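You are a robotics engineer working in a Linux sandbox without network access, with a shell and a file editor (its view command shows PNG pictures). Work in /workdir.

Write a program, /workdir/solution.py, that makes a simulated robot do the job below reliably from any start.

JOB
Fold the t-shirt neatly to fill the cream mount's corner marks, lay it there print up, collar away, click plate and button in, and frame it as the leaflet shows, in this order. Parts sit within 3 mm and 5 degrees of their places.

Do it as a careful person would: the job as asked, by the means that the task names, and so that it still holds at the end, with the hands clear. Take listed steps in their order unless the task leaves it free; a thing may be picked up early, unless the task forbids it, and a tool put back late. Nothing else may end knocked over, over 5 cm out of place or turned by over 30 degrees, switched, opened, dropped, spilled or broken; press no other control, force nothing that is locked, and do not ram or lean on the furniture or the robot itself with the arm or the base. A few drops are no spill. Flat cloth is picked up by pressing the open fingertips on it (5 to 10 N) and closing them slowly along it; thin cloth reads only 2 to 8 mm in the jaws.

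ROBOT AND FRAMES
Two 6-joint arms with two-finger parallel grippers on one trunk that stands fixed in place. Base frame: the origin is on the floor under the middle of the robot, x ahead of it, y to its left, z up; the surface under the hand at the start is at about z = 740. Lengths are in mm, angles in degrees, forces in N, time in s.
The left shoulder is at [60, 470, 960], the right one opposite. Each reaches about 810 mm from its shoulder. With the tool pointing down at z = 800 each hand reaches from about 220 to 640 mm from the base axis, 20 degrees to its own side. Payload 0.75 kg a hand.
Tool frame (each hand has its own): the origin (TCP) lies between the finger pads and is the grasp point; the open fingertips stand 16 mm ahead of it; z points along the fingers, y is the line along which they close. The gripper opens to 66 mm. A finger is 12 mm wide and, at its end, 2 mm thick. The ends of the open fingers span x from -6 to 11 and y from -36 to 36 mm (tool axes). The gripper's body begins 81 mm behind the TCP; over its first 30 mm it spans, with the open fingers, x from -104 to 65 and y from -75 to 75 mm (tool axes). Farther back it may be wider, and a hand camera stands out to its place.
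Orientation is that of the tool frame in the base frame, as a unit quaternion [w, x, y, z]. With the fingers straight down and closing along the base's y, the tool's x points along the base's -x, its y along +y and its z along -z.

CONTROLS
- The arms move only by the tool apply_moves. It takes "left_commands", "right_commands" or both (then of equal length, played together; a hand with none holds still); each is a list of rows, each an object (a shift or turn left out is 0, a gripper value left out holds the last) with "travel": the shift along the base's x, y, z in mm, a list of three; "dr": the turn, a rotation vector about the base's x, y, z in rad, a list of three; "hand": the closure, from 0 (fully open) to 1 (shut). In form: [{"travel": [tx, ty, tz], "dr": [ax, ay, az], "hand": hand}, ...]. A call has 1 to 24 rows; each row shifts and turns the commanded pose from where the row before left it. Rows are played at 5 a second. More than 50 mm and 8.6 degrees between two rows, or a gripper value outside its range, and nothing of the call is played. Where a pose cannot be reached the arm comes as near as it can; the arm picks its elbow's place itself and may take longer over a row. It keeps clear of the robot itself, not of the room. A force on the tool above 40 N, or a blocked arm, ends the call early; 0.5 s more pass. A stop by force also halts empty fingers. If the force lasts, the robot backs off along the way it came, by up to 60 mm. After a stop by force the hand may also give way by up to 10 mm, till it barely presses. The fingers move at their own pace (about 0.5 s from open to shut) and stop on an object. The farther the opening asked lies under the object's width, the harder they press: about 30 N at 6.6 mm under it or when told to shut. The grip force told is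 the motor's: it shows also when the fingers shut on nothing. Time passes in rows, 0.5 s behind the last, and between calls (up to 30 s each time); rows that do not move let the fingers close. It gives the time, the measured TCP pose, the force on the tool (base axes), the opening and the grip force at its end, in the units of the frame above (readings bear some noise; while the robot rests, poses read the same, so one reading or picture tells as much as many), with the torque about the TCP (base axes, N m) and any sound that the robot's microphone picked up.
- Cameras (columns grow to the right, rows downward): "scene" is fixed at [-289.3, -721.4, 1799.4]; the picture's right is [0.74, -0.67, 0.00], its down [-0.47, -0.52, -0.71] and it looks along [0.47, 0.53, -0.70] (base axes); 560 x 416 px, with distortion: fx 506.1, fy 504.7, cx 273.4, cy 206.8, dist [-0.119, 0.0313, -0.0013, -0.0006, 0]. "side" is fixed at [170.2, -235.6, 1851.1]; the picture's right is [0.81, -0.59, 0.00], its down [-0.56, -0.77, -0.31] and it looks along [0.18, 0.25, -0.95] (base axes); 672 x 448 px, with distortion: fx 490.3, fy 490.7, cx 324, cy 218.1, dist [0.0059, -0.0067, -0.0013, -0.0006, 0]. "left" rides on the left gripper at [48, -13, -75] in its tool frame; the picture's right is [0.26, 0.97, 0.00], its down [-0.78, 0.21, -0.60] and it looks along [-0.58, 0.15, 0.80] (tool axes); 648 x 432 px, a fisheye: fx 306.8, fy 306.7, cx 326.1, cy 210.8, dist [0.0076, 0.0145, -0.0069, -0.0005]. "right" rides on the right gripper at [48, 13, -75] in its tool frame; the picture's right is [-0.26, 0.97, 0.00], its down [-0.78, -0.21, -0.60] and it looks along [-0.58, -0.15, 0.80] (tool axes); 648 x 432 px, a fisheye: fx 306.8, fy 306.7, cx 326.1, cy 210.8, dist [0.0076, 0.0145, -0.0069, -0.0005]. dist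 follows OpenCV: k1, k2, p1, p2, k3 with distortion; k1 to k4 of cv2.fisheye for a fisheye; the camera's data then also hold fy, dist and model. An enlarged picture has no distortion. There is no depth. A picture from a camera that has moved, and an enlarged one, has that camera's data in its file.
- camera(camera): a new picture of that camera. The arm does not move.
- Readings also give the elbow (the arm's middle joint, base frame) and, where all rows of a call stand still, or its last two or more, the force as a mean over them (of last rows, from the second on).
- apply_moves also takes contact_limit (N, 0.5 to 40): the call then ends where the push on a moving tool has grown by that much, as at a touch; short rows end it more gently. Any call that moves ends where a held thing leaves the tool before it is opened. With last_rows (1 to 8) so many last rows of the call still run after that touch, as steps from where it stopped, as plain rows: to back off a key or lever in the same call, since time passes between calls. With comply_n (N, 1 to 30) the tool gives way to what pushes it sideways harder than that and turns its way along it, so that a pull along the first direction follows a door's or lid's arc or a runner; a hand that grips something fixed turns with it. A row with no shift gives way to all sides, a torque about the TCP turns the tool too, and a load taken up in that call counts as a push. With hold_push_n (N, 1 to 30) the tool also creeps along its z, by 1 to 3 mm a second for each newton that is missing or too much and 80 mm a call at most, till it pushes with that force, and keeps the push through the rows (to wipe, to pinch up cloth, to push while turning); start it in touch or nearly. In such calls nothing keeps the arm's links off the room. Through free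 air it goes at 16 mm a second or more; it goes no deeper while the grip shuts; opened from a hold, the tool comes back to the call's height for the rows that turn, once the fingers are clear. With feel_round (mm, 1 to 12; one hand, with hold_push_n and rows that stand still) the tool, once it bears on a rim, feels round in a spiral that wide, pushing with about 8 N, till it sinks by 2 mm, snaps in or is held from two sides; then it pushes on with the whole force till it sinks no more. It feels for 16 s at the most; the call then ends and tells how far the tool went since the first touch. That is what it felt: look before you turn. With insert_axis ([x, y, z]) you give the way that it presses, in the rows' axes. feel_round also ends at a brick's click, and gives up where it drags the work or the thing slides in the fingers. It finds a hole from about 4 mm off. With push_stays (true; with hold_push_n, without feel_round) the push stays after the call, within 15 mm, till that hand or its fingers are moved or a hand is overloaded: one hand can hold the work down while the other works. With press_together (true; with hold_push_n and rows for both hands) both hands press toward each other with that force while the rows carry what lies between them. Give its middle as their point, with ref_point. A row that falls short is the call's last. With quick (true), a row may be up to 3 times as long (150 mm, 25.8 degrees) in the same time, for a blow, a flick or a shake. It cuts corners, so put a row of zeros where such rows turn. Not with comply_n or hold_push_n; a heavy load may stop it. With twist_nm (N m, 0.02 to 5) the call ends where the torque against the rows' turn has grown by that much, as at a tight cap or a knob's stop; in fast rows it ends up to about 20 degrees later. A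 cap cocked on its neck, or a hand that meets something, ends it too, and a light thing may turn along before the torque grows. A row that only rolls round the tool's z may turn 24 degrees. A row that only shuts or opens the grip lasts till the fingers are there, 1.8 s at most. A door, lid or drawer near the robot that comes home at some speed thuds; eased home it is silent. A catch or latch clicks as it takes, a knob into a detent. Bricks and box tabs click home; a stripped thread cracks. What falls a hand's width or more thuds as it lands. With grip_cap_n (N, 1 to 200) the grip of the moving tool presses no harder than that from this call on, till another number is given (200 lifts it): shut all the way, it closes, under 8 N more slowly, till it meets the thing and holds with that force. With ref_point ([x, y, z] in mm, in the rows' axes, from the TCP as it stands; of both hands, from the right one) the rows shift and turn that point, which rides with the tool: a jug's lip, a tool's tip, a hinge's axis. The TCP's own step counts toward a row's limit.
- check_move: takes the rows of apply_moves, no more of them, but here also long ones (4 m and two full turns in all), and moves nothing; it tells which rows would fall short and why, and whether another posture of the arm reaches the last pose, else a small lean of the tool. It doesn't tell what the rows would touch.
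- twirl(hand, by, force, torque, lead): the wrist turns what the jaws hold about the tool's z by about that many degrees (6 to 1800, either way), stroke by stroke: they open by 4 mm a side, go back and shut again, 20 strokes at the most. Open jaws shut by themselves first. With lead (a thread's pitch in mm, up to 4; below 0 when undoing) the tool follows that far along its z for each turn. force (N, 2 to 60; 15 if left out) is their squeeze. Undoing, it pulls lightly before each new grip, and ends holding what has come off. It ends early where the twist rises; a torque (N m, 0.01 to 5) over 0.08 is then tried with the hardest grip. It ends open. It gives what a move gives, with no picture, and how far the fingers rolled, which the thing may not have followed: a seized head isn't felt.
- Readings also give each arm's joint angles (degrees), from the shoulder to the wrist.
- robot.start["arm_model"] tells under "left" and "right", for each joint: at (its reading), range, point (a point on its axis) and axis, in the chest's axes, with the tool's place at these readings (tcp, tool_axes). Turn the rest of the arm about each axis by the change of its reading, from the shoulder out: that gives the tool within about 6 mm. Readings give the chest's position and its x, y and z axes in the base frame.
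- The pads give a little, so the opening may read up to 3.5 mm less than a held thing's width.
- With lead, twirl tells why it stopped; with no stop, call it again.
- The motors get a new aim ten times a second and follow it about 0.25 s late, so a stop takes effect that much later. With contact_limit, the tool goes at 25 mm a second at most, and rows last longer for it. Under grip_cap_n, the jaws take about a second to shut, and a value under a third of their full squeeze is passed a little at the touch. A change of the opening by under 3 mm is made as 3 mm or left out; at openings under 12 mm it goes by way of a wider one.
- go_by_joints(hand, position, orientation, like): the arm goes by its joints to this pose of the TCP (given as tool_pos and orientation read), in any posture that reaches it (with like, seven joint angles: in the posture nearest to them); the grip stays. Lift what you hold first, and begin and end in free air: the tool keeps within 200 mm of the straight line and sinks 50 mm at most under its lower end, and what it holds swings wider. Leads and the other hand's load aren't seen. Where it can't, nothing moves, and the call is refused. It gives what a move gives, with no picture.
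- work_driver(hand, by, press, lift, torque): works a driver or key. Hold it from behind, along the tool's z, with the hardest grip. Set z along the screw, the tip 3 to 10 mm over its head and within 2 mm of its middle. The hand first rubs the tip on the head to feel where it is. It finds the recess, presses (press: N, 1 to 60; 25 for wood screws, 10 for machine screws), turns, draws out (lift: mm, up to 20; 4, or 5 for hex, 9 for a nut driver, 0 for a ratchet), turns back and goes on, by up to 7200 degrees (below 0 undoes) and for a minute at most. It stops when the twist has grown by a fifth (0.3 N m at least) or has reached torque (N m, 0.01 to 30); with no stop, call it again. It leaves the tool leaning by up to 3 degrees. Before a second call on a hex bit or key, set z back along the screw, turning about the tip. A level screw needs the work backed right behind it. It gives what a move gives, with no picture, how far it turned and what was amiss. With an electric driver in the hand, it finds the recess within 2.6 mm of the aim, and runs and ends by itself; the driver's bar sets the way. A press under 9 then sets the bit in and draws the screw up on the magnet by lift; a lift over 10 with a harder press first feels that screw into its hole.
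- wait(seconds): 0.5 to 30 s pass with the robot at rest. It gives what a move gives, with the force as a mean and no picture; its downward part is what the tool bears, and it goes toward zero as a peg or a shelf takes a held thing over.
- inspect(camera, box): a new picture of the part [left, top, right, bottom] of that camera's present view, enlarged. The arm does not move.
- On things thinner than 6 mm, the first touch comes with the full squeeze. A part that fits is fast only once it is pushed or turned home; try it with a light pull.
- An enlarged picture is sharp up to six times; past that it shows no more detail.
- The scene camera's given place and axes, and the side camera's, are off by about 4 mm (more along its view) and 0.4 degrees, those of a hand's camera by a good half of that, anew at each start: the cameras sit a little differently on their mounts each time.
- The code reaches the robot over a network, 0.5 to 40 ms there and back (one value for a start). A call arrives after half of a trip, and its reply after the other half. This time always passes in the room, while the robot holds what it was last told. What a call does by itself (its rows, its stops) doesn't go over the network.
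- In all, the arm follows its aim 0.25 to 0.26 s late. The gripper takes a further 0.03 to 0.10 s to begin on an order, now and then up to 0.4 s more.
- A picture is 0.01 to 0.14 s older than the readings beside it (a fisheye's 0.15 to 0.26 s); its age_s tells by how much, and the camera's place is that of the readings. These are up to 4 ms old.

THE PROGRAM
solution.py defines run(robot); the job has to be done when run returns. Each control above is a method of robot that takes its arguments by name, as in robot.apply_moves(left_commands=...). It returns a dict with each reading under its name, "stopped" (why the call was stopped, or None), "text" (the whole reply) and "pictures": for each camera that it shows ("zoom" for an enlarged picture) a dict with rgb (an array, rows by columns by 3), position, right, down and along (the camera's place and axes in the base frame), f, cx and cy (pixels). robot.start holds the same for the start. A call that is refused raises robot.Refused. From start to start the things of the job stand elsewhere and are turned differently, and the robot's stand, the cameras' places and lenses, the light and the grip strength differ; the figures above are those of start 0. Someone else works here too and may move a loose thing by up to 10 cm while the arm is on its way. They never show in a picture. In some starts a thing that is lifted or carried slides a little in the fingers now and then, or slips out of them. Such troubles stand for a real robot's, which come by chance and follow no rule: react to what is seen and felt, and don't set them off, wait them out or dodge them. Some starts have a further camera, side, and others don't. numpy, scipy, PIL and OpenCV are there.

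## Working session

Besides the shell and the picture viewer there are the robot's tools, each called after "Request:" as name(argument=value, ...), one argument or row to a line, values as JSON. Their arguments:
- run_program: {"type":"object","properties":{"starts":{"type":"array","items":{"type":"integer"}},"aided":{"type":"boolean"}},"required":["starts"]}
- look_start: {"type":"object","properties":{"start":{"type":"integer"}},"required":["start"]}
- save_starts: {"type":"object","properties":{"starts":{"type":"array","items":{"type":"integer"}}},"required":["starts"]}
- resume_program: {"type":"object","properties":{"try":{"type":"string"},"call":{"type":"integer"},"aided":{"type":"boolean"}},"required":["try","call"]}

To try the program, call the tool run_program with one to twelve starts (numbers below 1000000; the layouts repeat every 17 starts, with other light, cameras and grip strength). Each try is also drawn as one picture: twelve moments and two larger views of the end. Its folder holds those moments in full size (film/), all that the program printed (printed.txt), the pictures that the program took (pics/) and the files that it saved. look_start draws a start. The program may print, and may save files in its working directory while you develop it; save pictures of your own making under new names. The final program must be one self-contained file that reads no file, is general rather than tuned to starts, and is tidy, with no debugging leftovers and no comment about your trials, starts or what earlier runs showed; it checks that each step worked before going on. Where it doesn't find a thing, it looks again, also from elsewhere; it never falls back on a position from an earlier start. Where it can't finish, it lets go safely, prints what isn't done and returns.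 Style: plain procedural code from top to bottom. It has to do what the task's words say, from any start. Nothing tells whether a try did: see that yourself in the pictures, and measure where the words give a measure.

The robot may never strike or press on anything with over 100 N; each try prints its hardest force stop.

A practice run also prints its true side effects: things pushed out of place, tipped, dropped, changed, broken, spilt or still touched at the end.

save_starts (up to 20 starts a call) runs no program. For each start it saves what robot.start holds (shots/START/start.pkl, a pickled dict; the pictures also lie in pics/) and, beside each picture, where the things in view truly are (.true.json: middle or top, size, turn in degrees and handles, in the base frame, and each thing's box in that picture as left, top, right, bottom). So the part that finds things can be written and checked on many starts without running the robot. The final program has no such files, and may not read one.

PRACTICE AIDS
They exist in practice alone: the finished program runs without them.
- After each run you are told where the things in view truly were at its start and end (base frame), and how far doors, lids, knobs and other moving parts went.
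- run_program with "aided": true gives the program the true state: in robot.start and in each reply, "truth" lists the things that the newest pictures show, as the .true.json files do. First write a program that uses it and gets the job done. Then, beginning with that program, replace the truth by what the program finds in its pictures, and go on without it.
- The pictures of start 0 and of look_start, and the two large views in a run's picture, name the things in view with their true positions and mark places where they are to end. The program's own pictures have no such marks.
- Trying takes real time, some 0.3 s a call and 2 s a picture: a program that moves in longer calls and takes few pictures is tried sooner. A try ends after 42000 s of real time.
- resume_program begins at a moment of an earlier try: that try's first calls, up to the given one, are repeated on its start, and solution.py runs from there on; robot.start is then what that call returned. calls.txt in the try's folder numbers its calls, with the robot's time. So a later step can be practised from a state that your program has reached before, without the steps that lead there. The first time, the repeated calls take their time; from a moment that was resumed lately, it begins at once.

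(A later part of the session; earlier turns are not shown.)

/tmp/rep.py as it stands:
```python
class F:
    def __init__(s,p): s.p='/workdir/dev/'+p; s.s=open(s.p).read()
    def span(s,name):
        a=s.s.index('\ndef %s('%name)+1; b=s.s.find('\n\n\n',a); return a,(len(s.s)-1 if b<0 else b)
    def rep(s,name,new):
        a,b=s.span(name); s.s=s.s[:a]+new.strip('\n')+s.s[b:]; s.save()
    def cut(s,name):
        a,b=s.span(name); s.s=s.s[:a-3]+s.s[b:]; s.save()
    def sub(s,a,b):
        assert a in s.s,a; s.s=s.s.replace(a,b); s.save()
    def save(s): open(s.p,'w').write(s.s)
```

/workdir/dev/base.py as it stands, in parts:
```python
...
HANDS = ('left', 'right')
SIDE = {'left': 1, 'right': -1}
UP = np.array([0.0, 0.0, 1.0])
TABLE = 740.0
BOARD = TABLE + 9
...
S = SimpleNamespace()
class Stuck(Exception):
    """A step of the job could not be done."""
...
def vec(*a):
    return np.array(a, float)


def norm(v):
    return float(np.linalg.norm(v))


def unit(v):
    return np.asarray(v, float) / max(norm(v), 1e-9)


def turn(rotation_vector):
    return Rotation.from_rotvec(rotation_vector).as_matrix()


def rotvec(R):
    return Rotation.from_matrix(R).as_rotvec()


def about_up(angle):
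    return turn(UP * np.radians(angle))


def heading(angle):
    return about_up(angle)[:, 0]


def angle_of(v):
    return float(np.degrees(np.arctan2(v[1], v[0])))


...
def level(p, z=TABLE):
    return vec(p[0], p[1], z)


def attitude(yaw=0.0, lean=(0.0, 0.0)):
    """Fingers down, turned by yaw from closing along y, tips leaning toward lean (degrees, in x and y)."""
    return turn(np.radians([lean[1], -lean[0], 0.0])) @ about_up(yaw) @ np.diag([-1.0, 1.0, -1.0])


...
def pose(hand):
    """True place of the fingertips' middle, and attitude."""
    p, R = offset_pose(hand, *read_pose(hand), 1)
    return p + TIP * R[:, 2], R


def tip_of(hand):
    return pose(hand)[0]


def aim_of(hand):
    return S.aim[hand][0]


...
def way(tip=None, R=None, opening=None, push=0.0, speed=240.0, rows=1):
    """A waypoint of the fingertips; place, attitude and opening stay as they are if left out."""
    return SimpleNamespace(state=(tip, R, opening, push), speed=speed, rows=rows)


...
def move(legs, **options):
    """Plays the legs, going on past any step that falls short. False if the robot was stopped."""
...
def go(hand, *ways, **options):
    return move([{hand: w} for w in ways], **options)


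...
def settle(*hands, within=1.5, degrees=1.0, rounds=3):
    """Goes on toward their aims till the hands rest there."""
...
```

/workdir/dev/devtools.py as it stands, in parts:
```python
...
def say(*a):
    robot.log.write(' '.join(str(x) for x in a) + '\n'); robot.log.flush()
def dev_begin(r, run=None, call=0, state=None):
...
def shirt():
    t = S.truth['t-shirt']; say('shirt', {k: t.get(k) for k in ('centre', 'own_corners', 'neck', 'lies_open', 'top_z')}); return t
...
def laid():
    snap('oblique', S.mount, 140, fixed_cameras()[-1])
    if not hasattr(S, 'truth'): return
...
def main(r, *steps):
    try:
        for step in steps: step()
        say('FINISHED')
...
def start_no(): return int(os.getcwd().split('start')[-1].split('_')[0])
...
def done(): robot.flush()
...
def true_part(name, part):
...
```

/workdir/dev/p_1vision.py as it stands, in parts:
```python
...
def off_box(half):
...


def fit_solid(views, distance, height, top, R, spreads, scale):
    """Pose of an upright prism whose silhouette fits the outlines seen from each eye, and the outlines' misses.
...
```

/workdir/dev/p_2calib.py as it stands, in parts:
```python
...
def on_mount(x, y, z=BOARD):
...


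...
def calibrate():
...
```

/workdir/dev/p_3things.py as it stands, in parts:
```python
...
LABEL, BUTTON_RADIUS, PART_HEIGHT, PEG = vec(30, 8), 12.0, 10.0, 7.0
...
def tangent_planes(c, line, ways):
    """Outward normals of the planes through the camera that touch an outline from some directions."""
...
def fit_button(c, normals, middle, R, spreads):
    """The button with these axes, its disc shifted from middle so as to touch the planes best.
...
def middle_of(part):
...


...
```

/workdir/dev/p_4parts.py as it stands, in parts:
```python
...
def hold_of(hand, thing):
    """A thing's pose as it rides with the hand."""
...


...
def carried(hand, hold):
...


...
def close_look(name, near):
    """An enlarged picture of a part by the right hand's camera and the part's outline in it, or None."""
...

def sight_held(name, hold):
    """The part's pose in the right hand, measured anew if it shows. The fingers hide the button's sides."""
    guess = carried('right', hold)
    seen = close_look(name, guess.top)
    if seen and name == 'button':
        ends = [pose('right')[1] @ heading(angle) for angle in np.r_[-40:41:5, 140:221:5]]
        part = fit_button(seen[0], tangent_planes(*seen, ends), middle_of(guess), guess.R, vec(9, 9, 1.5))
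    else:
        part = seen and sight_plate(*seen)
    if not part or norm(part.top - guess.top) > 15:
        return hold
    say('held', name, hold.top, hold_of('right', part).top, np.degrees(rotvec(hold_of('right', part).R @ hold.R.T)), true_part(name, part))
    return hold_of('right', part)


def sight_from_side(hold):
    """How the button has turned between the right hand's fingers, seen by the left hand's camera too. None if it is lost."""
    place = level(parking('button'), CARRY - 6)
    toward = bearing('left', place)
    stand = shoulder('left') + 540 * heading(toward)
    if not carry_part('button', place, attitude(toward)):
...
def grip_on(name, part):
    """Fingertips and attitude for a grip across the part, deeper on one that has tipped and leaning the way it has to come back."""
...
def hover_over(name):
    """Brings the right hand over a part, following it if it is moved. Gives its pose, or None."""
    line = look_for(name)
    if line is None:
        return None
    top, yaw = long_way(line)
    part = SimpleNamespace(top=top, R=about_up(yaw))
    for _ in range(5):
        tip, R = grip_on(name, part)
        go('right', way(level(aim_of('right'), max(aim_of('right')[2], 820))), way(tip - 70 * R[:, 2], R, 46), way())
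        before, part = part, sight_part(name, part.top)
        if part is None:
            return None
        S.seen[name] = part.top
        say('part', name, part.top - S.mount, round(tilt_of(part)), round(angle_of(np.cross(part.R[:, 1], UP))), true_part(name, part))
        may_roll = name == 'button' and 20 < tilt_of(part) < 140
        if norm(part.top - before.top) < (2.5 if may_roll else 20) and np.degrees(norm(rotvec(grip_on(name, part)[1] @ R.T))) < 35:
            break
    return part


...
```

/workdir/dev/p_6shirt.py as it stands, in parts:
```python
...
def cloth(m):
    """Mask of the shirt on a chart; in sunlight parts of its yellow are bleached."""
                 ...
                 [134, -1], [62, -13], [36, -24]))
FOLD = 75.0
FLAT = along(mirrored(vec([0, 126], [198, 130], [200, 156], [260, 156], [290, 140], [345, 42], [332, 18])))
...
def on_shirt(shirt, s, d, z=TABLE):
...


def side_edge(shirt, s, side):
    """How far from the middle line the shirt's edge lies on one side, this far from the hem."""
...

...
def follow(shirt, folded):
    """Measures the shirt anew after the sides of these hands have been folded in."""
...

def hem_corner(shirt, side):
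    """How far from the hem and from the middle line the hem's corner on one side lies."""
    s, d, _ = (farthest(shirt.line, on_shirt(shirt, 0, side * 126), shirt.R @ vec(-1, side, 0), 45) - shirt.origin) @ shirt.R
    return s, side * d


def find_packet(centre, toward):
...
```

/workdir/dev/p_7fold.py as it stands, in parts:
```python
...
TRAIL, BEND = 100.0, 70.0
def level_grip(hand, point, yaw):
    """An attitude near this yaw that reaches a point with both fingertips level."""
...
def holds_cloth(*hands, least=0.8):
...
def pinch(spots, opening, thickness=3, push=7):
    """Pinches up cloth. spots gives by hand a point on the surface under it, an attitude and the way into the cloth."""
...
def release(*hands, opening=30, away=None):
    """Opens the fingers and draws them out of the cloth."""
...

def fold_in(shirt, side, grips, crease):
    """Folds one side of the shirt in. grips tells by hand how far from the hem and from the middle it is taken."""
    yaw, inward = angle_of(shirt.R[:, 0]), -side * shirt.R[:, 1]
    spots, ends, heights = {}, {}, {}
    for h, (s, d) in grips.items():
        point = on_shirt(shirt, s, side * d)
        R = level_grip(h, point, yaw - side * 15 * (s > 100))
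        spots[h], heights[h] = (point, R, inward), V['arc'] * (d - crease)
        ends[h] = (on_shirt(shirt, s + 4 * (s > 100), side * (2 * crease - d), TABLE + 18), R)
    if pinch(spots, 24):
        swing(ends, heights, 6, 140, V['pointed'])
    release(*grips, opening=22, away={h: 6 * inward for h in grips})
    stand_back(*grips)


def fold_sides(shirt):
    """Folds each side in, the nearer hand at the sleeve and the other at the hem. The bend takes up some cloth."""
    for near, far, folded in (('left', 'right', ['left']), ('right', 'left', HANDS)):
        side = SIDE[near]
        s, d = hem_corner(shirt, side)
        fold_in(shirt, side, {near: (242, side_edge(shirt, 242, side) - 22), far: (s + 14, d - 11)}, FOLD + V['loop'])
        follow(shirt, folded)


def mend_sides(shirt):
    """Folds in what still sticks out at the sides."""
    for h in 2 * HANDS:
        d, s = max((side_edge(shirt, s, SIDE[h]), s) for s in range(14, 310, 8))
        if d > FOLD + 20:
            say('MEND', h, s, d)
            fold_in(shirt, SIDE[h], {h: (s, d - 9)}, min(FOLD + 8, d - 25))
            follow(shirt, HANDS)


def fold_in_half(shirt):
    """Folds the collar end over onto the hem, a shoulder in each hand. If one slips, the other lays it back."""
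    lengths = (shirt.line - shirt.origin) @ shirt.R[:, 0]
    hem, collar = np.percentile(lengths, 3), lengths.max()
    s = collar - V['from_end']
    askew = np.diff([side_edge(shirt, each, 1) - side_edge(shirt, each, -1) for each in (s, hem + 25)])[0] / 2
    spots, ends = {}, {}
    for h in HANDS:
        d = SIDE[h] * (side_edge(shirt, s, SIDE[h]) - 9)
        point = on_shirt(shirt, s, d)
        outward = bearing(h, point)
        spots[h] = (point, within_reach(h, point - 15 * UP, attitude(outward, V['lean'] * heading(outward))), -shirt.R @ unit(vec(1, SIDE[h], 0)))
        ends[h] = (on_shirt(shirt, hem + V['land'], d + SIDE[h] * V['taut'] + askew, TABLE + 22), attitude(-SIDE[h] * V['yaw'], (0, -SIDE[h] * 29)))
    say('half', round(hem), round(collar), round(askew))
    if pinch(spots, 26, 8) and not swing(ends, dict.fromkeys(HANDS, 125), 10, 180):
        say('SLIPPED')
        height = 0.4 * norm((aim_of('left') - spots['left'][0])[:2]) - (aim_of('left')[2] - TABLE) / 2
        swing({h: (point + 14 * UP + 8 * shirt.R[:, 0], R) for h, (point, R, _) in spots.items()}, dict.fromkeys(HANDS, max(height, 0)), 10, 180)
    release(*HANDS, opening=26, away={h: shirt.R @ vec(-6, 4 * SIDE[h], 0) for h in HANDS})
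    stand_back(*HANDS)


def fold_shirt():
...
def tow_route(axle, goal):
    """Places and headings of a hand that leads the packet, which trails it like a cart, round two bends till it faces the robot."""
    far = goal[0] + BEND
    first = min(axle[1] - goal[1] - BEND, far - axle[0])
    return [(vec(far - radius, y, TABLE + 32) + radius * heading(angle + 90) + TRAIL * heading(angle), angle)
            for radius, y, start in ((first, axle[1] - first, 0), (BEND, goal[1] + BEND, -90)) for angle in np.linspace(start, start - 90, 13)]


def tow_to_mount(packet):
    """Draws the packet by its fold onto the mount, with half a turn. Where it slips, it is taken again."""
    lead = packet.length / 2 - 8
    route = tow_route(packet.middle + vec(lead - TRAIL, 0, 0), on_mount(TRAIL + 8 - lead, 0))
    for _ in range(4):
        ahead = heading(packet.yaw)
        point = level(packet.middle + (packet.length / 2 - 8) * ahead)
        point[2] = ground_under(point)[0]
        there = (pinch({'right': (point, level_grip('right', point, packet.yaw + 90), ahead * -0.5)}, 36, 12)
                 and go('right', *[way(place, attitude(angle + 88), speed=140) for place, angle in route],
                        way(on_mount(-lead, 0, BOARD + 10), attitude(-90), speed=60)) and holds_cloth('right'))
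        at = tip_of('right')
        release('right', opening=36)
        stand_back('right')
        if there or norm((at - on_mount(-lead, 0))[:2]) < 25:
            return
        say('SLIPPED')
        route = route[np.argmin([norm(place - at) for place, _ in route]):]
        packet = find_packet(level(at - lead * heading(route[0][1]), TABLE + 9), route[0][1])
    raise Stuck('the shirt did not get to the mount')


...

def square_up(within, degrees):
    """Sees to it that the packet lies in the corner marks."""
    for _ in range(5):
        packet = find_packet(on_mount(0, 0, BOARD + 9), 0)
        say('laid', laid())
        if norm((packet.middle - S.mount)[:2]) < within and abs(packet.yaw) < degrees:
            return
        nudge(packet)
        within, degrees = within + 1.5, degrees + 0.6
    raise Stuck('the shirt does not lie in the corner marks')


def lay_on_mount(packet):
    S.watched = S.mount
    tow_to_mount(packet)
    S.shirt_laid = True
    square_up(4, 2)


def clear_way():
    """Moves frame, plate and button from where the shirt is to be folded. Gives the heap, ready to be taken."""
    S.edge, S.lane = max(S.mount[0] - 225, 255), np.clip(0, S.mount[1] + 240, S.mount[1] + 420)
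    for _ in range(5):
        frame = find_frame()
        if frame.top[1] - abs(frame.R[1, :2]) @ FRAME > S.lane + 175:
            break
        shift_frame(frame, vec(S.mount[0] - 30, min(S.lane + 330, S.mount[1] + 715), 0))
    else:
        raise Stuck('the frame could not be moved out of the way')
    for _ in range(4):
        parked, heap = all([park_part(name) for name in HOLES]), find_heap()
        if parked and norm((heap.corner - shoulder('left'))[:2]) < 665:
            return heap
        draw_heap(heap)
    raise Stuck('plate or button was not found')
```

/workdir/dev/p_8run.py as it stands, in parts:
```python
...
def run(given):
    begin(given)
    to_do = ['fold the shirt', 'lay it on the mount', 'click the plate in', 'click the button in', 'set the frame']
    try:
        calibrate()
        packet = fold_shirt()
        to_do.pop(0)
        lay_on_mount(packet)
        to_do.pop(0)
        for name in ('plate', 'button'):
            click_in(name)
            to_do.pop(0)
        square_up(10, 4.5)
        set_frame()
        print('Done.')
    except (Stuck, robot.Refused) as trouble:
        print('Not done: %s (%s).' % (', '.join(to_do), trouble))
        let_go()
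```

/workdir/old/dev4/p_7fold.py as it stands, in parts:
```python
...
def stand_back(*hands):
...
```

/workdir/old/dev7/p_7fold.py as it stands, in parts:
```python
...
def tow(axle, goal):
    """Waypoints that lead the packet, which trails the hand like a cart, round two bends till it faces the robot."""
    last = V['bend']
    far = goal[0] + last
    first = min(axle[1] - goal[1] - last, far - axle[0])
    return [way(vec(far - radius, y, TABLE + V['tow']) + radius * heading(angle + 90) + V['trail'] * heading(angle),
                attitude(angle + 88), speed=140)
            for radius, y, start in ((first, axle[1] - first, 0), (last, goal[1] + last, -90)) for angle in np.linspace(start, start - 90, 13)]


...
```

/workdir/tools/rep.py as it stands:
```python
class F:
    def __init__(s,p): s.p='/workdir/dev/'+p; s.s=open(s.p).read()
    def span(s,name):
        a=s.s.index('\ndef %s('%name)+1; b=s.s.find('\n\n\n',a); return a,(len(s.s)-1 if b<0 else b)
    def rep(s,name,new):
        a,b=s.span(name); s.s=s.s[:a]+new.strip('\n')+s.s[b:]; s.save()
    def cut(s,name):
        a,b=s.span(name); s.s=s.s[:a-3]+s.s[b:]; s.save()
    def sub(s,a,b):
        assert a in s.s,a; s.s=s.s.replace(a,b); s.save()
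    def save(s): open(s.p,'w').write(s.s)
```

```bash
cd /workdir; for s in 324 326 327; do echo "== $s"; awk '/^laid/{f=1} f' runs/049_start$s/log.txt | grep -E "^(part|held|side|hole|try|placed|down|stood)" | sed -E "s/array//g; s/'//g; s/ +/ /g" | awk '/^try/{n++; if(n<=2) print; last=$0; next} {if(n>2) print "... " n " " last; n=0; print}' | cut -c1-150 | head -34; done; echo == 335;  awk '/^laid/{f=1} f' runs/049_start335/log.txt | grep -E "^(part b|MISSED|down)" | sed -E "s/array//g; s/'//g; s/ +/ /g" | cut -c1-150
```

```text
== 324
part plate [ -40.3 -248.7 4.5] 38 174 TRUE tilt 38 err [-1.8 -0.9 -0.2]
down [-2.3 1.6 -9.7] 749.7 [ -2.6 -28.5]
held plate [ 7.2 0. -5.5] [ 5.7 2.1 -7.4] [-52.1 -1.3 -0.2] TRUE tilt 6 err [-8.9 -0.3 4.5]
hole [-0. -0.1] [-7.6 0.6]
try [-1.3 7. ] [ 1.5 7.9 -1.5] 0
try [ 0.5 -0.2] [ 1.9 0.4 -2. ] 0
... 20 try [ 2.1 -0.1] [ 3.8 -0.2 -2.1] 0
hole [0.1 0.1] [32.4 -5.9]
try [0.6 7.9] [ 2.2 8. -2.2] 0
try [-0.2 0.3] [ 1.6 0.9 -2.4] 0
... 20 try [ 2.7 -1.6] [ 4. -0.7 -2.1] 0
stood [0.9 1.5 0.7] [1.2 7.6]
part plate [ -37.3 -261.8 4.8] 38 175 TRUE tilt 38 err [-0.9 -0.6 0.1]
down [-2.4 -2. -9. ] 749.1 [ 2.1 28.6]
held plate [ 8. -2.4 -7.6] [ 7.2 -0.7 -6.4] [ 5.7 -1.5 0. ] TRUE tilt 30 err [-1.2 -0.9 -0.9]
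held plate [ 7.2 -0.7 -6.4] [ 7.4 -1.2 -6.2] [ 0. -0.2 -0.1] TRUE tilt 1 err [-0.3 -0.4 -0.4]
hole [ 0.1 -0.3] [ 1.8 -0.6]
try [1.2 6.9] [ 3.1 7. -0.5] 0
try [1.6 1.6] [ 0.3 0.6 -6.1] 0
placed plate (([0.4, 0.2, 0.8]), 1.9, -89.8, 0, TRUE tilt 0 err [ 0.2 0.4 -0.7])
placed plate (([ 0.1, -0.1, 0.2]), 1.3, -90.2, 0, TRUE tilt 0 err [ 0.1 -0.9 0.7])
part button [-147.1 -117.3 7.1] 0 0 TRUE tilt 0 err [-0.1 -0.3 -0.4]
down [ 1.2 -0.1 -1.1] 749.1 [10.4 3.5]
side 11 13 cost 8.6 0.5 [ 5. -5.1 -2.2] [ 1.8 -0.6 -9. ] 13 TRUE tilt 11 err [-2.6 -0.1 -0.1]
held button [ 1.8 -0.6 -9. ] [ 1.1 -0.5 -8.4] [-0. 0. -0.] TRUE tilt 7 err [-0.1 -1.2 -0.4]
hole [-0.1 -0.9] [12.4 4.8]
try [0.7 7. ] [ 2.8 8. -0.4] 1
try [2.8 2.2] [ 3.7 2.2 -0.6] 1
... 6 try [-1. 0.1] [-0.5 -0.3 -6. ] 1
placed button (([ 1.1, -0.8, -1. ]), 0.0, 0.0, np.float64(0.6), TRUE tilt 0 err [ 1.1 -1.8 -2.5])
placed button (([ 0.9, -0.7, -1.1]), 0.0, 0.0, np.float64(0.5), TRUE tilt 0 err [ 0.9 -0.7 -1.6])
down [ 3.4 -0.5 46. ] [ 0.3 -0.7 -0.5]
down [ 3.1 -0.2 44.7] [-0.2 -0.1 -0.1]
== 326
part plate [ -39.6 -255.5 7. ] 1 3 TRUE tilt 0 err [ 1.6 -0.5 -0.5]
down [-1.7 -1. 0.4] 747.2 [0. 0.]
held plate [ 5.4 0.6 -8.9] [ 5.8 0.6 -10.1] [-0.2 0.3 -0.1] TRUE tilt 0 err [ 0.8 -0.3 -0.4]
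held plate [ 5.8 0.6 -10.1] [ 5.4 0.4 -10. ] [-0.1 0.5 0. ] TRUE tilt 1 err [ 1.4 -2.2 -0.6]
hole [ 0.8 -1.1] [-0.4 0.9]
try [0.3 7.1] [ 1. 7.2 -1. ] 0
try [0.8 0.1] [ 2.8 1.7 -0.8] 0
... 20 try [ 3.1 -1.3] [ 4.9 0.1 -0.4] 0
held plate [ 5.4 0.4 -10. ] [ 5.1 0.5 -9.8] [-0.1 -0.9 0.1] TRUE tilt 1 err [ 1.5 -2.6 -0.3]
hole [ 1. -1.4] [-0.5 0.4]
try [0.3 4.6] [ 1. 4.1 -0.6] 0
try [-1.5 -0.1] [-0.2 -0.7 -5.3] 0
placed plate (([ 1. , -1.8, 0.2]), 1.4, -90.6, 0, TRUE tilt 0 err [ 1.2 -2. -1.3])
placed plate (([ 0.8, -1.7, -1.1]), 1.7, -90.3, 0, TRUE tilt 0 err [ 0.8 -1.9 -0.6])
part button [-183.1 -140.2 5.8] 0 0 TRUE tilt 0 err [ 1.9 -1.2 -1.7]
down [-1.6 -1.6 -0. ] 747.3 [ 9.6 -5.2]
side 11 16 cost 7.2 2.0 [ 2.6 -10.7 -5.8] [ 3.9 0.6 -12.1] 16 TRUE tilt 11 err [0.3 0.9 1.5]
held button [ 3.9 0.6 -12.1] [ 5.1 1. -11.4] [0. 0. 0.] TRUE tilt 5 err [-1.2 -1.3 -0.2]
hole None [14.4 7.5]
try [1.7 7.2] [ 2.3 7.4 -1. ] 1
try [1. 1.2] [ 3.6 2.5 -0.9] 1
... 14 try [-3.8 -0.3] [-2.2 -1.3 -5.9] 1
placed button (([ 0.6, 0.2, -1.4]), 0.0, 0.0, np.float64(0.6), TRUE tilt 0 err [ 0.6 0.2 -2.9])
placed button (([ 0.4, 0.3, -2.3]), 0.0, 0.0, np.float64(1.4), TRUE tilt 0 err [ 0.4 0.3 -2.8])
down [-0.3 -0.8 40.4] [ 0. -0. 0.1]
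== 327
part plate [ -39.1 -254.1 7. ] 2 150 TRUE tilt 0 err [ 1.1 -2. -0.5]
down [1.4 0.7 0.5] 747.0 [0. 0.]
held plate [ 1.8 -1.2 -10.3] [ 1.9 0.4 -10.9] [ 0.6 0.3 -0.1] TRUE tilt 0 err [ 1.2 -2.3 -0.1]
held plate [ 1.9 0.4 -10.9] [ 1.4 0.5 -10.3] [-0.3 -0.1 -0. ] TRUE tilt 1 err [-0.5 -0.3 -1.5]
hole [-1. -0.4] [ 0.2 -0.9]
try [0.3 6.9] [ 0.9 6.4 -1.9] 0
try [0.4 0.6] [ 0.1 0.5 -6.6] 0
placed plate (([-0.8, -0.1, 0.1]), 1.9, -89.8, 0, TRUE tilt 0 err [-1. -0. -1.4])
placed plate (([-0.9, 0.3, -1.6]), 1.9, -89.8, 0, TRUE tilt 0 err [-1.1 -0.4 -1.1])
part button [ 43. -178.8 7.3] 0 0 TRUE tilt 0 err [ 1. -1.8 -1.2]
down [ 1.6 -1. 0.6] 747.6 [10.4 -3.3]
side 11 12 cost 7.5 0.5 [ 4.2 -3. -0.3] [ 1.5 0.7 -10.9] 12 TRUE tilt 10 err [ 0.6 -1.5 0.5]
held button [ 1.5 0.7 -10.9] [ 0.9 0.6 -9.6] [-0. 0. 0.] TRUE tilt 1 err [ 0.9 -1.6 -0.9]
hole [ 0.9 -0.7] [11.8 0.5]
try [-1.5 6.9] [ 1.2 6.7 -1. ] 1
try [-2.1 0.7] [-0.4 0.1 -2.9] 1
... 20 try [ 1.9 -1.3] [ 4.5 -0.9 2.6] 1
held button [ 0.9 0.6 -9.6] [ 4.1 0. -8.9] [-0. -0. -0.] TRUE tilt 34 err [ 1.9 -1.6 2.1]
hole [ 0.6 -0.5] [11.8 0.5]
try [1.5 7. ] [2.6 7.2 1. ] 1
try [1.2 0.9] [3.4 0.9 0.5] 1
... 16 try [-2.1 -1.4] [-1.2 -1. -3. ] 1
placed button (([ 2.1, -0.4, -1.4]), 0.0, 0.0, np.float64(0.7), TRUE tilt 0 err [ 1.1 -1.4 -2.9])
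placed button (([ 1.5, -0.6, -2. ]), 0.0, 0.0, np.float64(1.3), TRUE tilt 0 err [ 1.5 -1.6 -2.5])
down [ 0.5 -0. 41.2] [ 0.2 -0.6 0.3]
== 335
down [ 0.9 -0.8 1.1] 746.8 [0. 0.]
part button [-156.5 -130.4 6.8] 0 0 TRUE tilt 0 err [ 1.5 -1.4 -0.7]
down [ 0.9 -0.1 0.1] 747.7 [10.6 -2.8]
MISSED 0.0
part button [ -68.5 -197.5 6. ] 32 -40 TRUE tilt 30 err [ 1. -0.6 -0.2]
part button [ -63.3 -201.4 6.2] 32 -40 TRUE tilt 31 err [ 1.2 -0.5 -0. ]
part button [ -61.2 -203.3 6. ] 32 -40 TRUE tilt 30 err [ 1.4 -0.5 -0.2]
part button [ -58.9 -205.6 5.8] 32 -40 TRUE tilt 32 err [ 1.6 -0.7 -0.4]
part button [ -56.9 -206.9 6.1] 32 -40 TRUE tilt 30 err [ 1.6 -0. 0.8]
down [-0.2 1. -0.8] 743.2 [-11.1 9.3]
MISSED 0.0
part button [ 74.7 -233.3 5.8] 32 -160 TRUE tilt 32 err [ 2.9 -0.8 -0.4]
part button [ 74.1 -233.1 6. ] 32 -170 TRUE tilt 32 err [ 2.6 -1.3 -0.2]
down [-0.9 -0.8 -0. ] 744.3 [14.2 2.5]
part button [ 45.2 -187.2 5.4] 32 -60 TRUE tilt 33 err [ 1. -0.3 -0.8]
part button [ 45.8 -187.2 5.9] 32 -60 TRUE tilt 33 err [ 1.5 -0.3 -0.3]
down [-0.5 0.7 -1.2] 743.3 [-7.2 12.5]
down [ 0. 0.5 41.8] [ 0.3 -0.3 0.1]
```

```bash
cd /workdir; python3 - <<'E'
exec(open('/workdir/tools/rep.py').read())
f=F('p_4parts.py')
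f.rep('sight_held','''
def sight_held(name, hold):
    """The part's pose in the right hand, measured anew if it shows. The pads square the plate and hide the button's sides."""
    if name == 'plate':
        across = vec(0, np.sign(hold.R[1, 1]), 0)
        lengthwise = unit(hold.R[:, 0] * (1, 0, 1))
        hold = SimpleNamespace(top=hold.top, R=np.c_[lengthwise, across, np.cross(lengthwise, across)])
    guess = carried('right', hold)
    seen = close_look(name, guess.top)
    if seen is None:
        return hold
    c, line = seen
    if name == 'plate':
        part = fit_solid([(c['position'], line[::3])], off_box(LABEL), 0, guess.top, guess.R, np.repeat([5, 0.1], 3), 0.2)
    else:
        ends = [pose('right')[1] @ heading(angle) for angle in np.r_[-40:41:5, 140:221:5]]
        part = fit_button(c, tangent_planes(c, line, ends), middle_of(guess), guess.R, vec(9, 9, 1.5))
    say('held', name, hold.top, hold_of('right', part).top, np.degrees(rotvec(hold_of('right', part).R @ hold.R.T)), true_part(name, part))
    return hold_of('right', part) if norm(part.top - guess.top) < 15 else hold
''')
f.sub('''    for _ in range(5):
        tip, R = grip_on(name, part)''','''    for _ in range(12):
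        tip, R = grip_on(name, part)''')
f.sub("(2.5 if may_roll else 20)","(1.6 if may_roll else 20)")
f=F('p_6shirt.py')
f.sub("FOLD = 75.0","FOLD = 69.0")
f.sub('''def hem_corner(shirt, side):''','''def widest(shirt, side, first, last):
    """Where on a stretch of one side the edge stands out farthest: how far from the hem and from the middle line."""
    local = (shirt.line - shirt.origin) @ shirt.R
    s, d = local[(local[:, 0] > first) & (local[:, 0] < last), :2].T * vec([1], [side])
    return s[d > d.max() - 4].mean(), d.max()


def hem_corner(shirt, side):''')
f=F('p_7fold.py')
f.rep('fold_in','''
def fold_in(shirt, side, grips, crease):
    """Folds one side of the shirt in. grips tells by hand how far from the hem and from the middle it is taken."""
    yaw, inward = angle_of(shirt.R[:, 0]), -side * shirt.R[:, 1]
    spots, ends, heights = {}, {}, {}
    for h, (s, d) in grips.items():
        point = on_shirt(shirt, s, side * d)
        R = level_grip(h, point, yaw - side * 15 * (s > 100))
        spots[h], heights[h] = (point, R, inward), 0.85 * (d - crease)
        ends[h] = (on_shirt(shirt, s + V['ahead'] * (s > 100), side * (2 * crease - d), TABLE + 18), R)
    pinch(spots, 24)
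    if any(holds_cloth(h) for h in grips):
        swing({h: end for h, end in ends.items() if holds_cloth(h)}, heights, 6, 140)
    release(*grips, opening=22, away={h: 6 * inward for h in grips})
    stand_back(*grips)
''')
f.rep('swing','''
def swing(ends, heights, n, speed):
    """Carries what the hands hold over to their end poses in pointed arcs, which do not drag the cloth. False if it slips."""
    legs = [{h: way(S.aim[h][0] + s * (tip - S.aim[h][0]) + (1 - abs(2 * s - 1)) * heights[h] * UP,
                    turn(s * rotvec(R @ S.aim[h][1].T)) @ S.aim[h][1], speed=speed) for h, (tip, R) in ends.items()}
            for s in (1 - np.cos(np.linspace(0, np.pi, n + 1)[1:])) / 2]
    return move(legs) and holds_cloth(*ends)
''')
f.rep('fold_sides','''
def fold_sides(shirt):
    """Folds each side in, the nearer hand at the sleeve and the other near the hem, as near as the robot's body lets it."""
    for near, far, folded in (('left', 'right', ['left']), ('right', 'left', HANDS)):
        side = SIDE[near]
        s, d = widest(shirt, side, 212, 270)
        grips = {near: (min(s, V['smax']), side_edge(shirt, min(s, V['smax']), side) - V['in'])}
        s, d = hem_corner(shirt, side)
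        s = max(s + 14, 286 - on_shirt(shirt, 0, side * d)[0])
        if V['two']: grips[far] = (s, side_edge(shirt, s, side) - 12)
        fold_in(shirt, side, grips, FOLD + V['loop'])
        follow(shirt, folded)
''')
f.rep('mend_sides','''
def mend_sides(shirt):
    """Folds in what still sticks out at the sides."""
    for h in 2 * HANDS:
        s, d = widest(shirt, SIDE[h], 8, 310)
        if d > FOLD + 18:
            say('MEND', h, round(s), round(d))
            fold_in(shirt, SIDE[h], {h: (max(s, 18), d - 9)}, min(FOLD + 5, d - 25))
            follow(shirt, HANDS)
''')
f.sub("s = collar - V['from_end']","s = collar - 36")
f.sub("V['lean']","22")
f.sub("hem + V['land']","hem + 28")
f.sub("TABLE + 32)","TABLE + V['tow'])")
f.sub("on_mount(TRAIL + 8 - lead, 0))","on_mount(TRAIL + 8 - lead, -10))")
f.sub("ahead * -0.5)}, 36, 12)","ahead * -0.5)}, V['grab'], 12)")
f.sub("way(on_mount(-lead, 0, BOARD + 10), attitude(-90), speed=60))","way(on_mount(-lead, 0, BOARD + V['end']), attitude(-90), speed=60))")
f.sub("release('right', opening=36)","release('right', opening=V['let'], away={'right': vec(-4, 0, 0)})")
f.rep('nudge','''
def nudge(packet, gain):
    """Slides the packet to the middle of the marks and turns it square, under the spread fingertips.

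    Its layers give, so the hand goes farther by a gain.
    """
    start = level(packet.middle, BOARD + 11)
    end, R, push = start + gain * level(S.mount - start, 0), level_grip('right', start, 0), 2 + 3 * gain
    go('right', way(start + 70 * UP, R, 66), way(start + 25 * UP))
    settle('right', within=2)
    go('right', way(start, speed=60), way(push=push, rows=2),
       way(end, about_up(-gain * packet.yaw) @ R, push=push, speed=50, rows=5), way(push=push, rows=2))
    say('nudged', tip_of('right') - aim_of('right'))
    go('right', way(end + 50 * UP, speed=100))
    stand_back('right')
''')
f.rep('square_up','''
def square_up(within):
    """Sees to it that the packet lies in the corner marks, within so many mm and half as many degrees if it can."""
    gain, before = 1.1, np.inf
    for attempt in range(6):
        packet = find_packet(on_mount(0, 0, BOARD + 9), 0)
        say('laid', laid())
        off = max(norm((packet.middle - S.mount)[:2]), 2 * abs(packet.yaw))
        if off < max(within, 3 * attempt + 1):
            return
        gain, before = gain + 0.6 * (off > 0.7 * before), off
        nudge(packet, gain)
    raise Stuck('the shirt does not lie in the corner marks')
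''')
f.sub("square_up(4, 2)","square_up(6)")
f.sub("max(S.mount[0] - 225, 255)","max(S.mount[0] - 225, 270)")
F('p_8run.py').sub("square_up(10, 4.5)","square_up(16)")
E
cat > /tmp/e.py <<'E'
def cloth_only():
    calibrate(); lay_on_mount(fold_shirt())
def run(r):
    global V, begin
    dev_begin(r); i=[0,1,2,3,6,7,9,10,11,12,13,16].index(start_no()%17)
    V=dict(two=i%4!=3,smax=[225,245][i%2],ahead=[4,12][i//2%2],loop=7,taut=[2,-3][i//3%2],yaw=[90,110][i//6%2],tow=[32,24][i%2],grab=[36,28][i//2%2],end=[10,20,20][i%3],let=[18,18,34][i%3])
    V['in']=[9,13][i//4%2]
    say(V)
    main(r,cloth_only); done()
E
tools/b < /tmp/e.py; python3 -c "print([340+k for k in [0,1,2,3,6,7,9,10,11,12,13,16]])"
```

```text
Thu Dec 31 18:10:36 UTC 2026
[340, 341, 342, 343, 346, 347, 349, 350, 351, 352, 353, 356]
```

Request:
run_program(
  starts=[340,341,342,343,346,347,349,350,351,352,353,356],
  aided=true,
)

```text
start 340: the program ran to its end; ended at 150 s after 93 calls; force stops 0; side effects: none; picture: runs/050_start340/film.png
truly, at the start (base frame, mm): yellow baby t-shirt middle [451.0, 34.0, 763.0], its own corners (two of the hem, then the upper outer ends) [[493.0, -27.0, 775.0], [345.0, 8.0, 742.0], [461.0, 130.0, 741.0], [516.0, -16.0, 767.0]], the middle of its top edge [504.0, -27.0, 742.0], 25% lying open; open box frame middle [418.0, 362.0, 764.0], turned -8.0 degrees; keepsake plate middle [308.0, -364.0, 749.0], turned -121.0 degrees; keepsake button middle [310.0, -100.0, 748.0], turned 101.0 degrees; peg holder middle [233.0, -253.0, 744.0], turned -90.0 degrees; leaflet middle [734.0, 12.0, 873.0], turned -86.0 degrees
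truly, at the end (base frame, mm): yellow baby t-shirt middle [366.0, 34.0, 753.0], its own corners (two of the hem, then the upper outer ends) [[374.0, 59.0, 742.0], [268.0, 130.0, 747.0], [505.0, 126.0, 743.0], [320.0, -126.0, 754.0]], the middle of its top edge [442.0, -67.0, 743.0], 52% lying open; open box frame middle [418.0, 362.0, 764.0], turned -8.0 degrees; keepsake plate middle [308.0, -364.0, 749.0], turned -121.0 degrees; keepsake button middle [452.0, -428.0, 749.0], turned 52.0 degrees
STUCK the shirt does not lie flat

start 341: the program ran to its end; ended at 182 s after 141 calls; force stops 0; side effects: keepsake frame on the floor; picture: runs/050_start341/film.png
truly, at the start (base frame, mm): yellow baby t-shirt middle [513.0, 73.0, 763.0], its own corners (two of the hem, then the upper outer ends) [[569.0, 24.0, 775.0], [417.0, 23.0, 742.0], [499.0, 169.0, 741.0], [588.0, 41.0, 767.0]], the middle of its top edge [579.0, 28.0, 742.0], 25% lying open; open box frame middle [546.0, 377.0, 764.0], turned -80.0 degrees; keepsake plate middle [593.0, -114.0, 748.0], turned -100.0 degrees; keepsake button middle [363.0, -364.0, 748.0], turned 170.0 degrees; peg holder middle [333.0, -252.0, 744.0], turned -90.0 degrees
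truly, at the end (base frame, mm): yellow baby t-shirt middle [434.0, 443.0, 760.0], its own corners (two of the hem, then the upper outer ends) [[499.0, 405.0, 769.0], [357.0, 354.0, 742.0], [398.0, 555.0, 742.0], [523.0, 428.0, 767.0]], the middle of its top edge [512.0, 407.0, 742.0], 27% lying open; open box frame middle [884.0, 1175.0, 24.0], turned -178.0 degrees; keepsake plate middle [680.0, -94.0, 750.0], turned -121.0 degrees; keepsake button middle [363.0, -364.0, 748.0], turned 170.0 degrees
STUCK plate or button was not found

start 342: the program ran to its end; ended at 257 s after 161 calls; force stops 0; side effects: none; picture: runs/050_start342/film.png
truly, at the start (base frame, mm): yellow baby t-shirt middle [536.0, 28.0, 763.0], its own corners (two of the hem, then the upper outer ends) [[577.0, -33.0, 775.0], [430.0, 4.0, 742.0], [546.0, 125.0, 741.0], [601.0, -21.0, 767.0]], the middle of its top edge [589.0, -32.0, 742.0], 25% lying open; open box frame middle [466.0, 253.0, 764.0], turned -93.0 degrees; keepsake plate middle [317.0, -222.0, 748.0], turned 51.0 degrees; keepsake button middle [371.0, -127.0, 748.0], turned -29.0 degrees; peg holder middle [333.0, -353.0, 744.0], turned -90.0 degrees
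truly, at the end (base frame, mm): yellow baby t-shirt middle [503.0, -345.0, 762.0], its own corners (two of the hem, then the upper outer ends) [[584.0, -338.0, 761.0], [587.0, -348.0, 759.0], [503.0, -366.0, 760.0], [516.0, -276.0, 759.0]], the middle of its top edge [575.0, -366.0, 759.0], 25% lying open; open box frame middle [477.0, 334.0, 764.0], turned -90.0 degrees; keepsake plate middle [471.0, -604.0, 748.0], turned -18.0 degrees; keepsake button middle [552.0, -531.0, 749.0], turned -84.0 degrees

start 343: the program ran to its end; ended at 228 s after 122 calls; force stops 0; side effects: none; picture: runs/050_start343/film.png
truly, at the start (base frame, mm): yellow baby t-shirt middle [463.0, 123.0, 763.0], its own corners (two of the hem, then the upper outer ends) [[519.0, 74.0, 775.0], [367.0, 72.0, 742.0], [449.0, 218.0, 741.0], [538.0, 91.0, 767.0]], the middle of its top edge [529.0, 78.0, 742.0], 25% lying open; open box frame middle [541.0, 405.0, 764.0], turned -4.0 degrees; keepsake plate middle [396.0, -79.0, 749.0], turned 90.0 degrees; keepsake button middle [275.0, -337.0, 748.0], turned -88.0 degrees; peg holder middle [283.0, -203.0, 744.0], turned -90.0 degrees
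truly, at the end (base frame, mm): yellow baby t-shirt middle [452.0, -192.0, 763.0], its own corners (two of the hem, then the upper outer ends) [[532.0, -171.0, 757.0], [498.0, -242.0, 761.0], [474.0, -237.0, 755.0], [459.0, -142.0, 758.0]], the middle of its top edge [523.0, -193.0, 756.0], 28% lying open; open box frame middle [541.0, 405.0, 764.0], turned -4.0 degrees; keepsake plate middle [420.0, -452.0, 748.0], turned 3.0 degrees; keepsake button middle [275.0, -337.0, 748.0], turned -88.0 degrees

start 346: the program ran to its end; ended at 252 s after 142 calls; force stops 0; side effects: none; picture: runs/050_start346/film.png
truly, at the start (base frame, mm): yellow baby t-shirt middle [481.0, -27.0, 763.0], its own corners (two of the hem, then the upper outer ends) [[542.0, -68.0, 775.0], [392.0, -89.0, 742.0], [454.0, 67.0, 741.0], [559.0, -48.0, 767.0]], the middle of its top edge [552.0, -63.0, 742.0], 25% lying open; open box frame middle [407.0, 307.0, 764.0], turned 6.0 degrees; keepsake plate middle [336.0, -92.0, 748.0], turned -62.0 degrees; keepsake button middle [340.0, -168.0, 748.0], turned 50.0 degrees; peg holder middle [283.0, -303.0, 744.0], turned -90.0 degrees; leaflet middle [706.0, -6.0, 873.0], turned -88.0 degrees
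truly, at the end (base frame, mm): yellow baby t-shirt middle [451.0, -301.0, 762.0], its own corners (two of the hem, then the upper outer ends) [[528.0, -291.0, 761.0], [519.0, -309.0, 762.0], [458.0, -332.0, 759.0], [461.0, -254.0, 759.0]], the middle of its top edge [536.0, -302.0, 759.0], 25% lying open; open box frame middle [426.0, 335.0, 764.0], turned 90.0 degrees; keepsake plate middle [420.0, -552.0, 748.0], turned 166.0 degrees; keepsake button middle [502.0, -478.0, 749.0], turned 2.0 degrees

start 347: the program ran to its end; ended at 231 s after 144 calls; force stops 0; side effects: none; picture: runs/050_start347/film.png
truly, at the start (base frame, mm): yellow baby t-shirt middle [507.0, -26.0, 763.0], its own corners (two of the hem, then the upper outer ends) [[551.0, -85.0, 775.0], [403.0, -55.0, 742.0], [513.0, 71.0, 741.0], [574.0, -72.0, 767.0]], the middle of its top edge [562.0, -84.0, 742.0], 25% lying open; open box frame middle [484.0, 311.0, 764.0], turned -67.0 degrees; keepsake plate middle [329.0, -140.0, 748.0], turned -120.0 degrees; keepsake button middle [292.0, -430.0, 748.0], turned 155.0 degrees; peg holder middle [283.0, -302.0, 744.0], turned -90.0 degrees
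truly, at the end (base frame, mm): yellow baby t-shirt middle [457.0, -299.0, 763.0], its own corners (two of the hem, then the upper outer ends) [[522.0, -282.0, 760.0], [532.0, -298.0, 760.0], [459.0, -298.0, 757.0], [476.0, -256.0, 764.0]], the middle of its top edge [534.0, -315.0, 768.0], 23% lying open; open box frame middle [429.0, 331.0, 764.0], turned -90.0 degrees; keepsake plate middle [422.0, -553.0, 748.0], turned 168.0 degrees; keepsake button middle [292.0, -430.0, 748.0], turned 155.0 degrees

start 349: the program ran to its end; ended at 164 s after 119 calls; force stops 0; side effects: keepsake frame on the floor; picture: runs/050_start349/film.png
truly, at the start (base frame, mm): yellow baby t-shirt middle [558.0, 34.0, 763.0], its own corners (two of the hem, then the upper outer ends) [[622.0, -2.0, 775.0], [474.0, -34.0, 742.0], [525.0, 126.0, 741.0], [638.0, 18.0, 767.0]], the middle of its top edge [632.0, 3.0, 742.0], 25% lying open; open box frame middle [482.0, 337.0, 764.0], turned 70.0 degrees; keepsake plate middle [387.0, -53.0, 748.0], turned -170.0 degrees; keepsake button middle [286.0, -380.0, 748.0], turned -54.0 degrees; peg holder middle [333.0, -252.0, 744.0], turned -90.0 degrees
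truly, at the end (base frame, mm): yellow baby t-shirt middle [462.0, 399.0, 760.0], its own corners (two of the hem, then the upper outer ends) [[528.0, 363.0, 770.0], [381.0, 316.0, 742.0], [428.0, 513.0, 742.0], [545.0, 386.0, 769.0]], the middle of its top edge [542.0, 363.0, 742.0], 27% lying open; open box frame middle [688.0, 1279.0, 24.0], turned 138.0 degrees; keepsake plate middle [380.0, 18.0, 750.0], turned -162.0 degrees; keepsake button middle [286.0, -380.0, 748.0], turned -54.0 degrees
STUCK plate or button was not found

start 350: the program ran to its end; ended at 244 s after 136 calls; force stops 0; side effects: none; picture: runs/050_start350/film.png
truly, at the start (base frame, mm): yellow baby t-shirt middle [513.0, 73.0, 763.0], its own corners (two of the hem, then the upper outer ends) [[569.0, 24.0, 775.0], [417.0, 22.0, 742.0], [499.0, 168.0, 741.0], [588.0, 41.0, 767.0]], the middle of its top edge [579.0, 28.0, 742.0], 25% lying open; open box frame middle [546.0, 341.0, 764.0], turned -75.0 degrees; keepsake plate middle [371.0, -115.0, 748.0], turned 132.0 degrees; keepsake button middle [515.0, -99.0, 748.0], turned 111.0 degrees; peg holder middle [333.0, -253.0, 744.0], turned -90.0 degrees
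truly, at the end (base frame, mm): yellow baby t-shirt middle [501.0, -243.0, 764.0], its own corners (two of the hem, then the upper outer ends) [[585.0, -224.0, 758.0], [558.0, -274.0, 763.0], [491.0, -306.0, 760.0], [515.0, -230.0, 760.0]], the middle of its top edge [582.0, -249.0, 757.0], 27% lying open; open box frame middle [546.0, 341.0, 764.0], turned -75.0 degrees; keepsake plate middle [469.0, -501.0, 748.0], turned -4.0 degrees; keepsake button middle [554.0, -428.0, 749.0], turned 77.0 degrees

start 351: the program ran to its end; ended at 237 s after 136 calls; force stops 0; side effects: none; picture: runs/050_start351/film.png
truly, at the start (base frame, mm): yellow baby t-shirt middle [513.0, 73.0, 763.0], its own corners (two of the hem, then the upper outer ends) [[569.0, 24.0, 775.0], [417.0, 22.0, 742.0], [499.0, 168.0, 741.0], [588.0, 41.0, 767.0]], the middle of its top edge [579.0, 28.0, 742.0], 25% lying open; open box frame middle [545.0, 365.0, 764.0], turned 120.0 degrees; keepsake plate middle [546.0, -117.0, 748.0], turned 103.0 degrees; keepsake button middle [343.0, -137.0, 748.0], turned 35.0 degrees
truly, at the end (base frame, mm): yellow baby t-shirt middle [504.0, -252.0, 763.0], its own corners (two of the hem, then the upper outer ends) [[583.0, -248.0, 765.0], [585.0, -266.0, 764.0], [497.0, -283.0, 762.0], [511.0, -178.0, 756.0]], the middle of its top edge [583.0, -266.0, 767.0], 25% lying open; open box frame middle [545.0, 365.0, 764.0], turned 120.0 degrees; keepsake plate middle [469.0, -506.0, 748.0], turned -5.0 degrees; keepsake button middle [550.0, -429.0, 749.0], turned -6.0 degrees

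start 352: the program ran to its end; ended at 211 s after 118 calls; force stops 0; side effects: none; picture: runs/050_start352/film.png
truly, at the start (base frame, mm): yellow baby t-shirt middle [463.0, 123.0, 763.0], its own corners (two of the hem, then the upper outer ends) [[519.0, 74.0, 775.0], [367.0, 72.0, 742.0], [449.0, 218.0, 741.0], [538.0, 91.0, 767.0]], the middle of its top edge [529.0, 78.0, 742.0], 25% lying open; open box frame middle [491.0, 405.0, 764.0], turned 97.0 degrees; keepsake plate middle [543.0, -59.0, 748.0], turned 2.0 degrees; keepsake button middle [302.0, -327.0, 748.0], turned -3.0 degrees; peg holder middle [283.0, -203.0, 744.0], turned -90.0 degrees
truly, at the end (base frame, mm): yellow baby t-shirt middle [451.0, -197.0, 762.0], its own corners (two of the hem, then the upper outer ends) [[537.0, -171.0, 759.0], [530.0, -205.0, 758.0], [454.0, -230.0, 758.0], [461.0, -157.0, 758.0]], the middle of its top edge [529.0, -200.0, 766.0], 27% lying open; open box frame middle [491.0, 405.0, 764.0], turned 97.0 degrees; keepsake plate middle [423.0, -450.0, 748.0], turned 3.0 degrees; keepsake button middle [302.0, -327.0, 748.0], turned -3.0 degrees

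start 353: the program ran to its end; ended at 242 s after 141 calls; force stops 0; side effects: none; picture: runs/050_start353/film.png
truly, at the start (base frame, mm): yellow baby t-shirt middle [463.0, 23.0, 763.0], its own corners (two of the hem, then the upper outer ends) [[519.0, -26.0, 775.0], [367.0, -28.0, 742.0], [449.0, 118.0, 741.0], [538.0, -9.0, 767.0]], the middle of its top edge [529.0, -22.0, 742.0], 25% lying open; open box frame middle [461.0, 260.0, 764.0], turned -87.0 degrees; keepsake plate middle [362.0, -185.0, 748.0], turned -11.0 degrees; keepsake button middle [306.0, -74.0, 748.0], turned -168.0 degrees; peg holder middle [283.0, -303.0, 744.0], turned -90.0 degrees
truly, at the end (base frame, mm): yellow baby t-shirt middle [453.0, -297.0, 762.0], its own corners (two of the hem, then the upper outer ends) [[538.0, -270.0, 759.0], [528.0, -300.0, 766.0], [459.0, -354.0, 759.0], [460.0, -274.0, 759.0]], the middle of its top edge [523.0, -299.0, 767.0], 27% lying open; open box frame middle [431.0, 327.0, 764.0], turned -90.0 degrees; keepsake plate middle [422.0, -551.0, 748.0], turned -13.0 degrees; keepsake button middle [501.0, -476.0, 749.0], turned 134.0 degrees

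start 356: the program ran to its end; ended at 178 s after 124 calls; force stops 0; side effects: keepsake frame on the floor; picture: runs/050_start356/film.png
truly, at the start (base frame, mm): yellow baby t-shirt middle [513.0, 73.0, 763.0], its own corners (two of the hem, then the upper outer ends) [[569.0, 24.0, 775.0], [417.0, 23.0, 742.0], [499.0, 169.0, 741.0], [588.0, 41.0, 767.0]], the middle of its top edge [579.0, 28.0, 742.0], 25% lying open; open box frame middle [556.0, 330.0, 764.0], turned 105.0 degrees; keepsake plate middle [515.0, -100.0, 748.0], turned 8.0 degrees; keepsake button middle [336.0, -375.0, 748.0], turned 160.0 degrees; peg holder middle [333.0, -252.0, 744.0], turned -90.0 degrees
truly, at the end (base frame, mm): yellow baby t-shirt middle [439.0, 460.0, 761.0], its own corners (two of the hem, then the upper outer ends) [[502.0, 421.0, 771.0], [350.0, 390.0, 742.0], [410.0, 574.0, 751.0], [522.0, 441.0, 768.0]], the middle of its top edge [515.0, 420.0, 742.0], 26% lying open; open box frame middle [549.0, 1218.0, 24.0], turned 127.0 degrees; keepsake plate middle [517.0, -108.0, 750.0], turned 9.0 degrees; keepsake button middle [336.0, -375.0, 748.0], turned 160.0 degrees
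STUCK plate or button was not found
```

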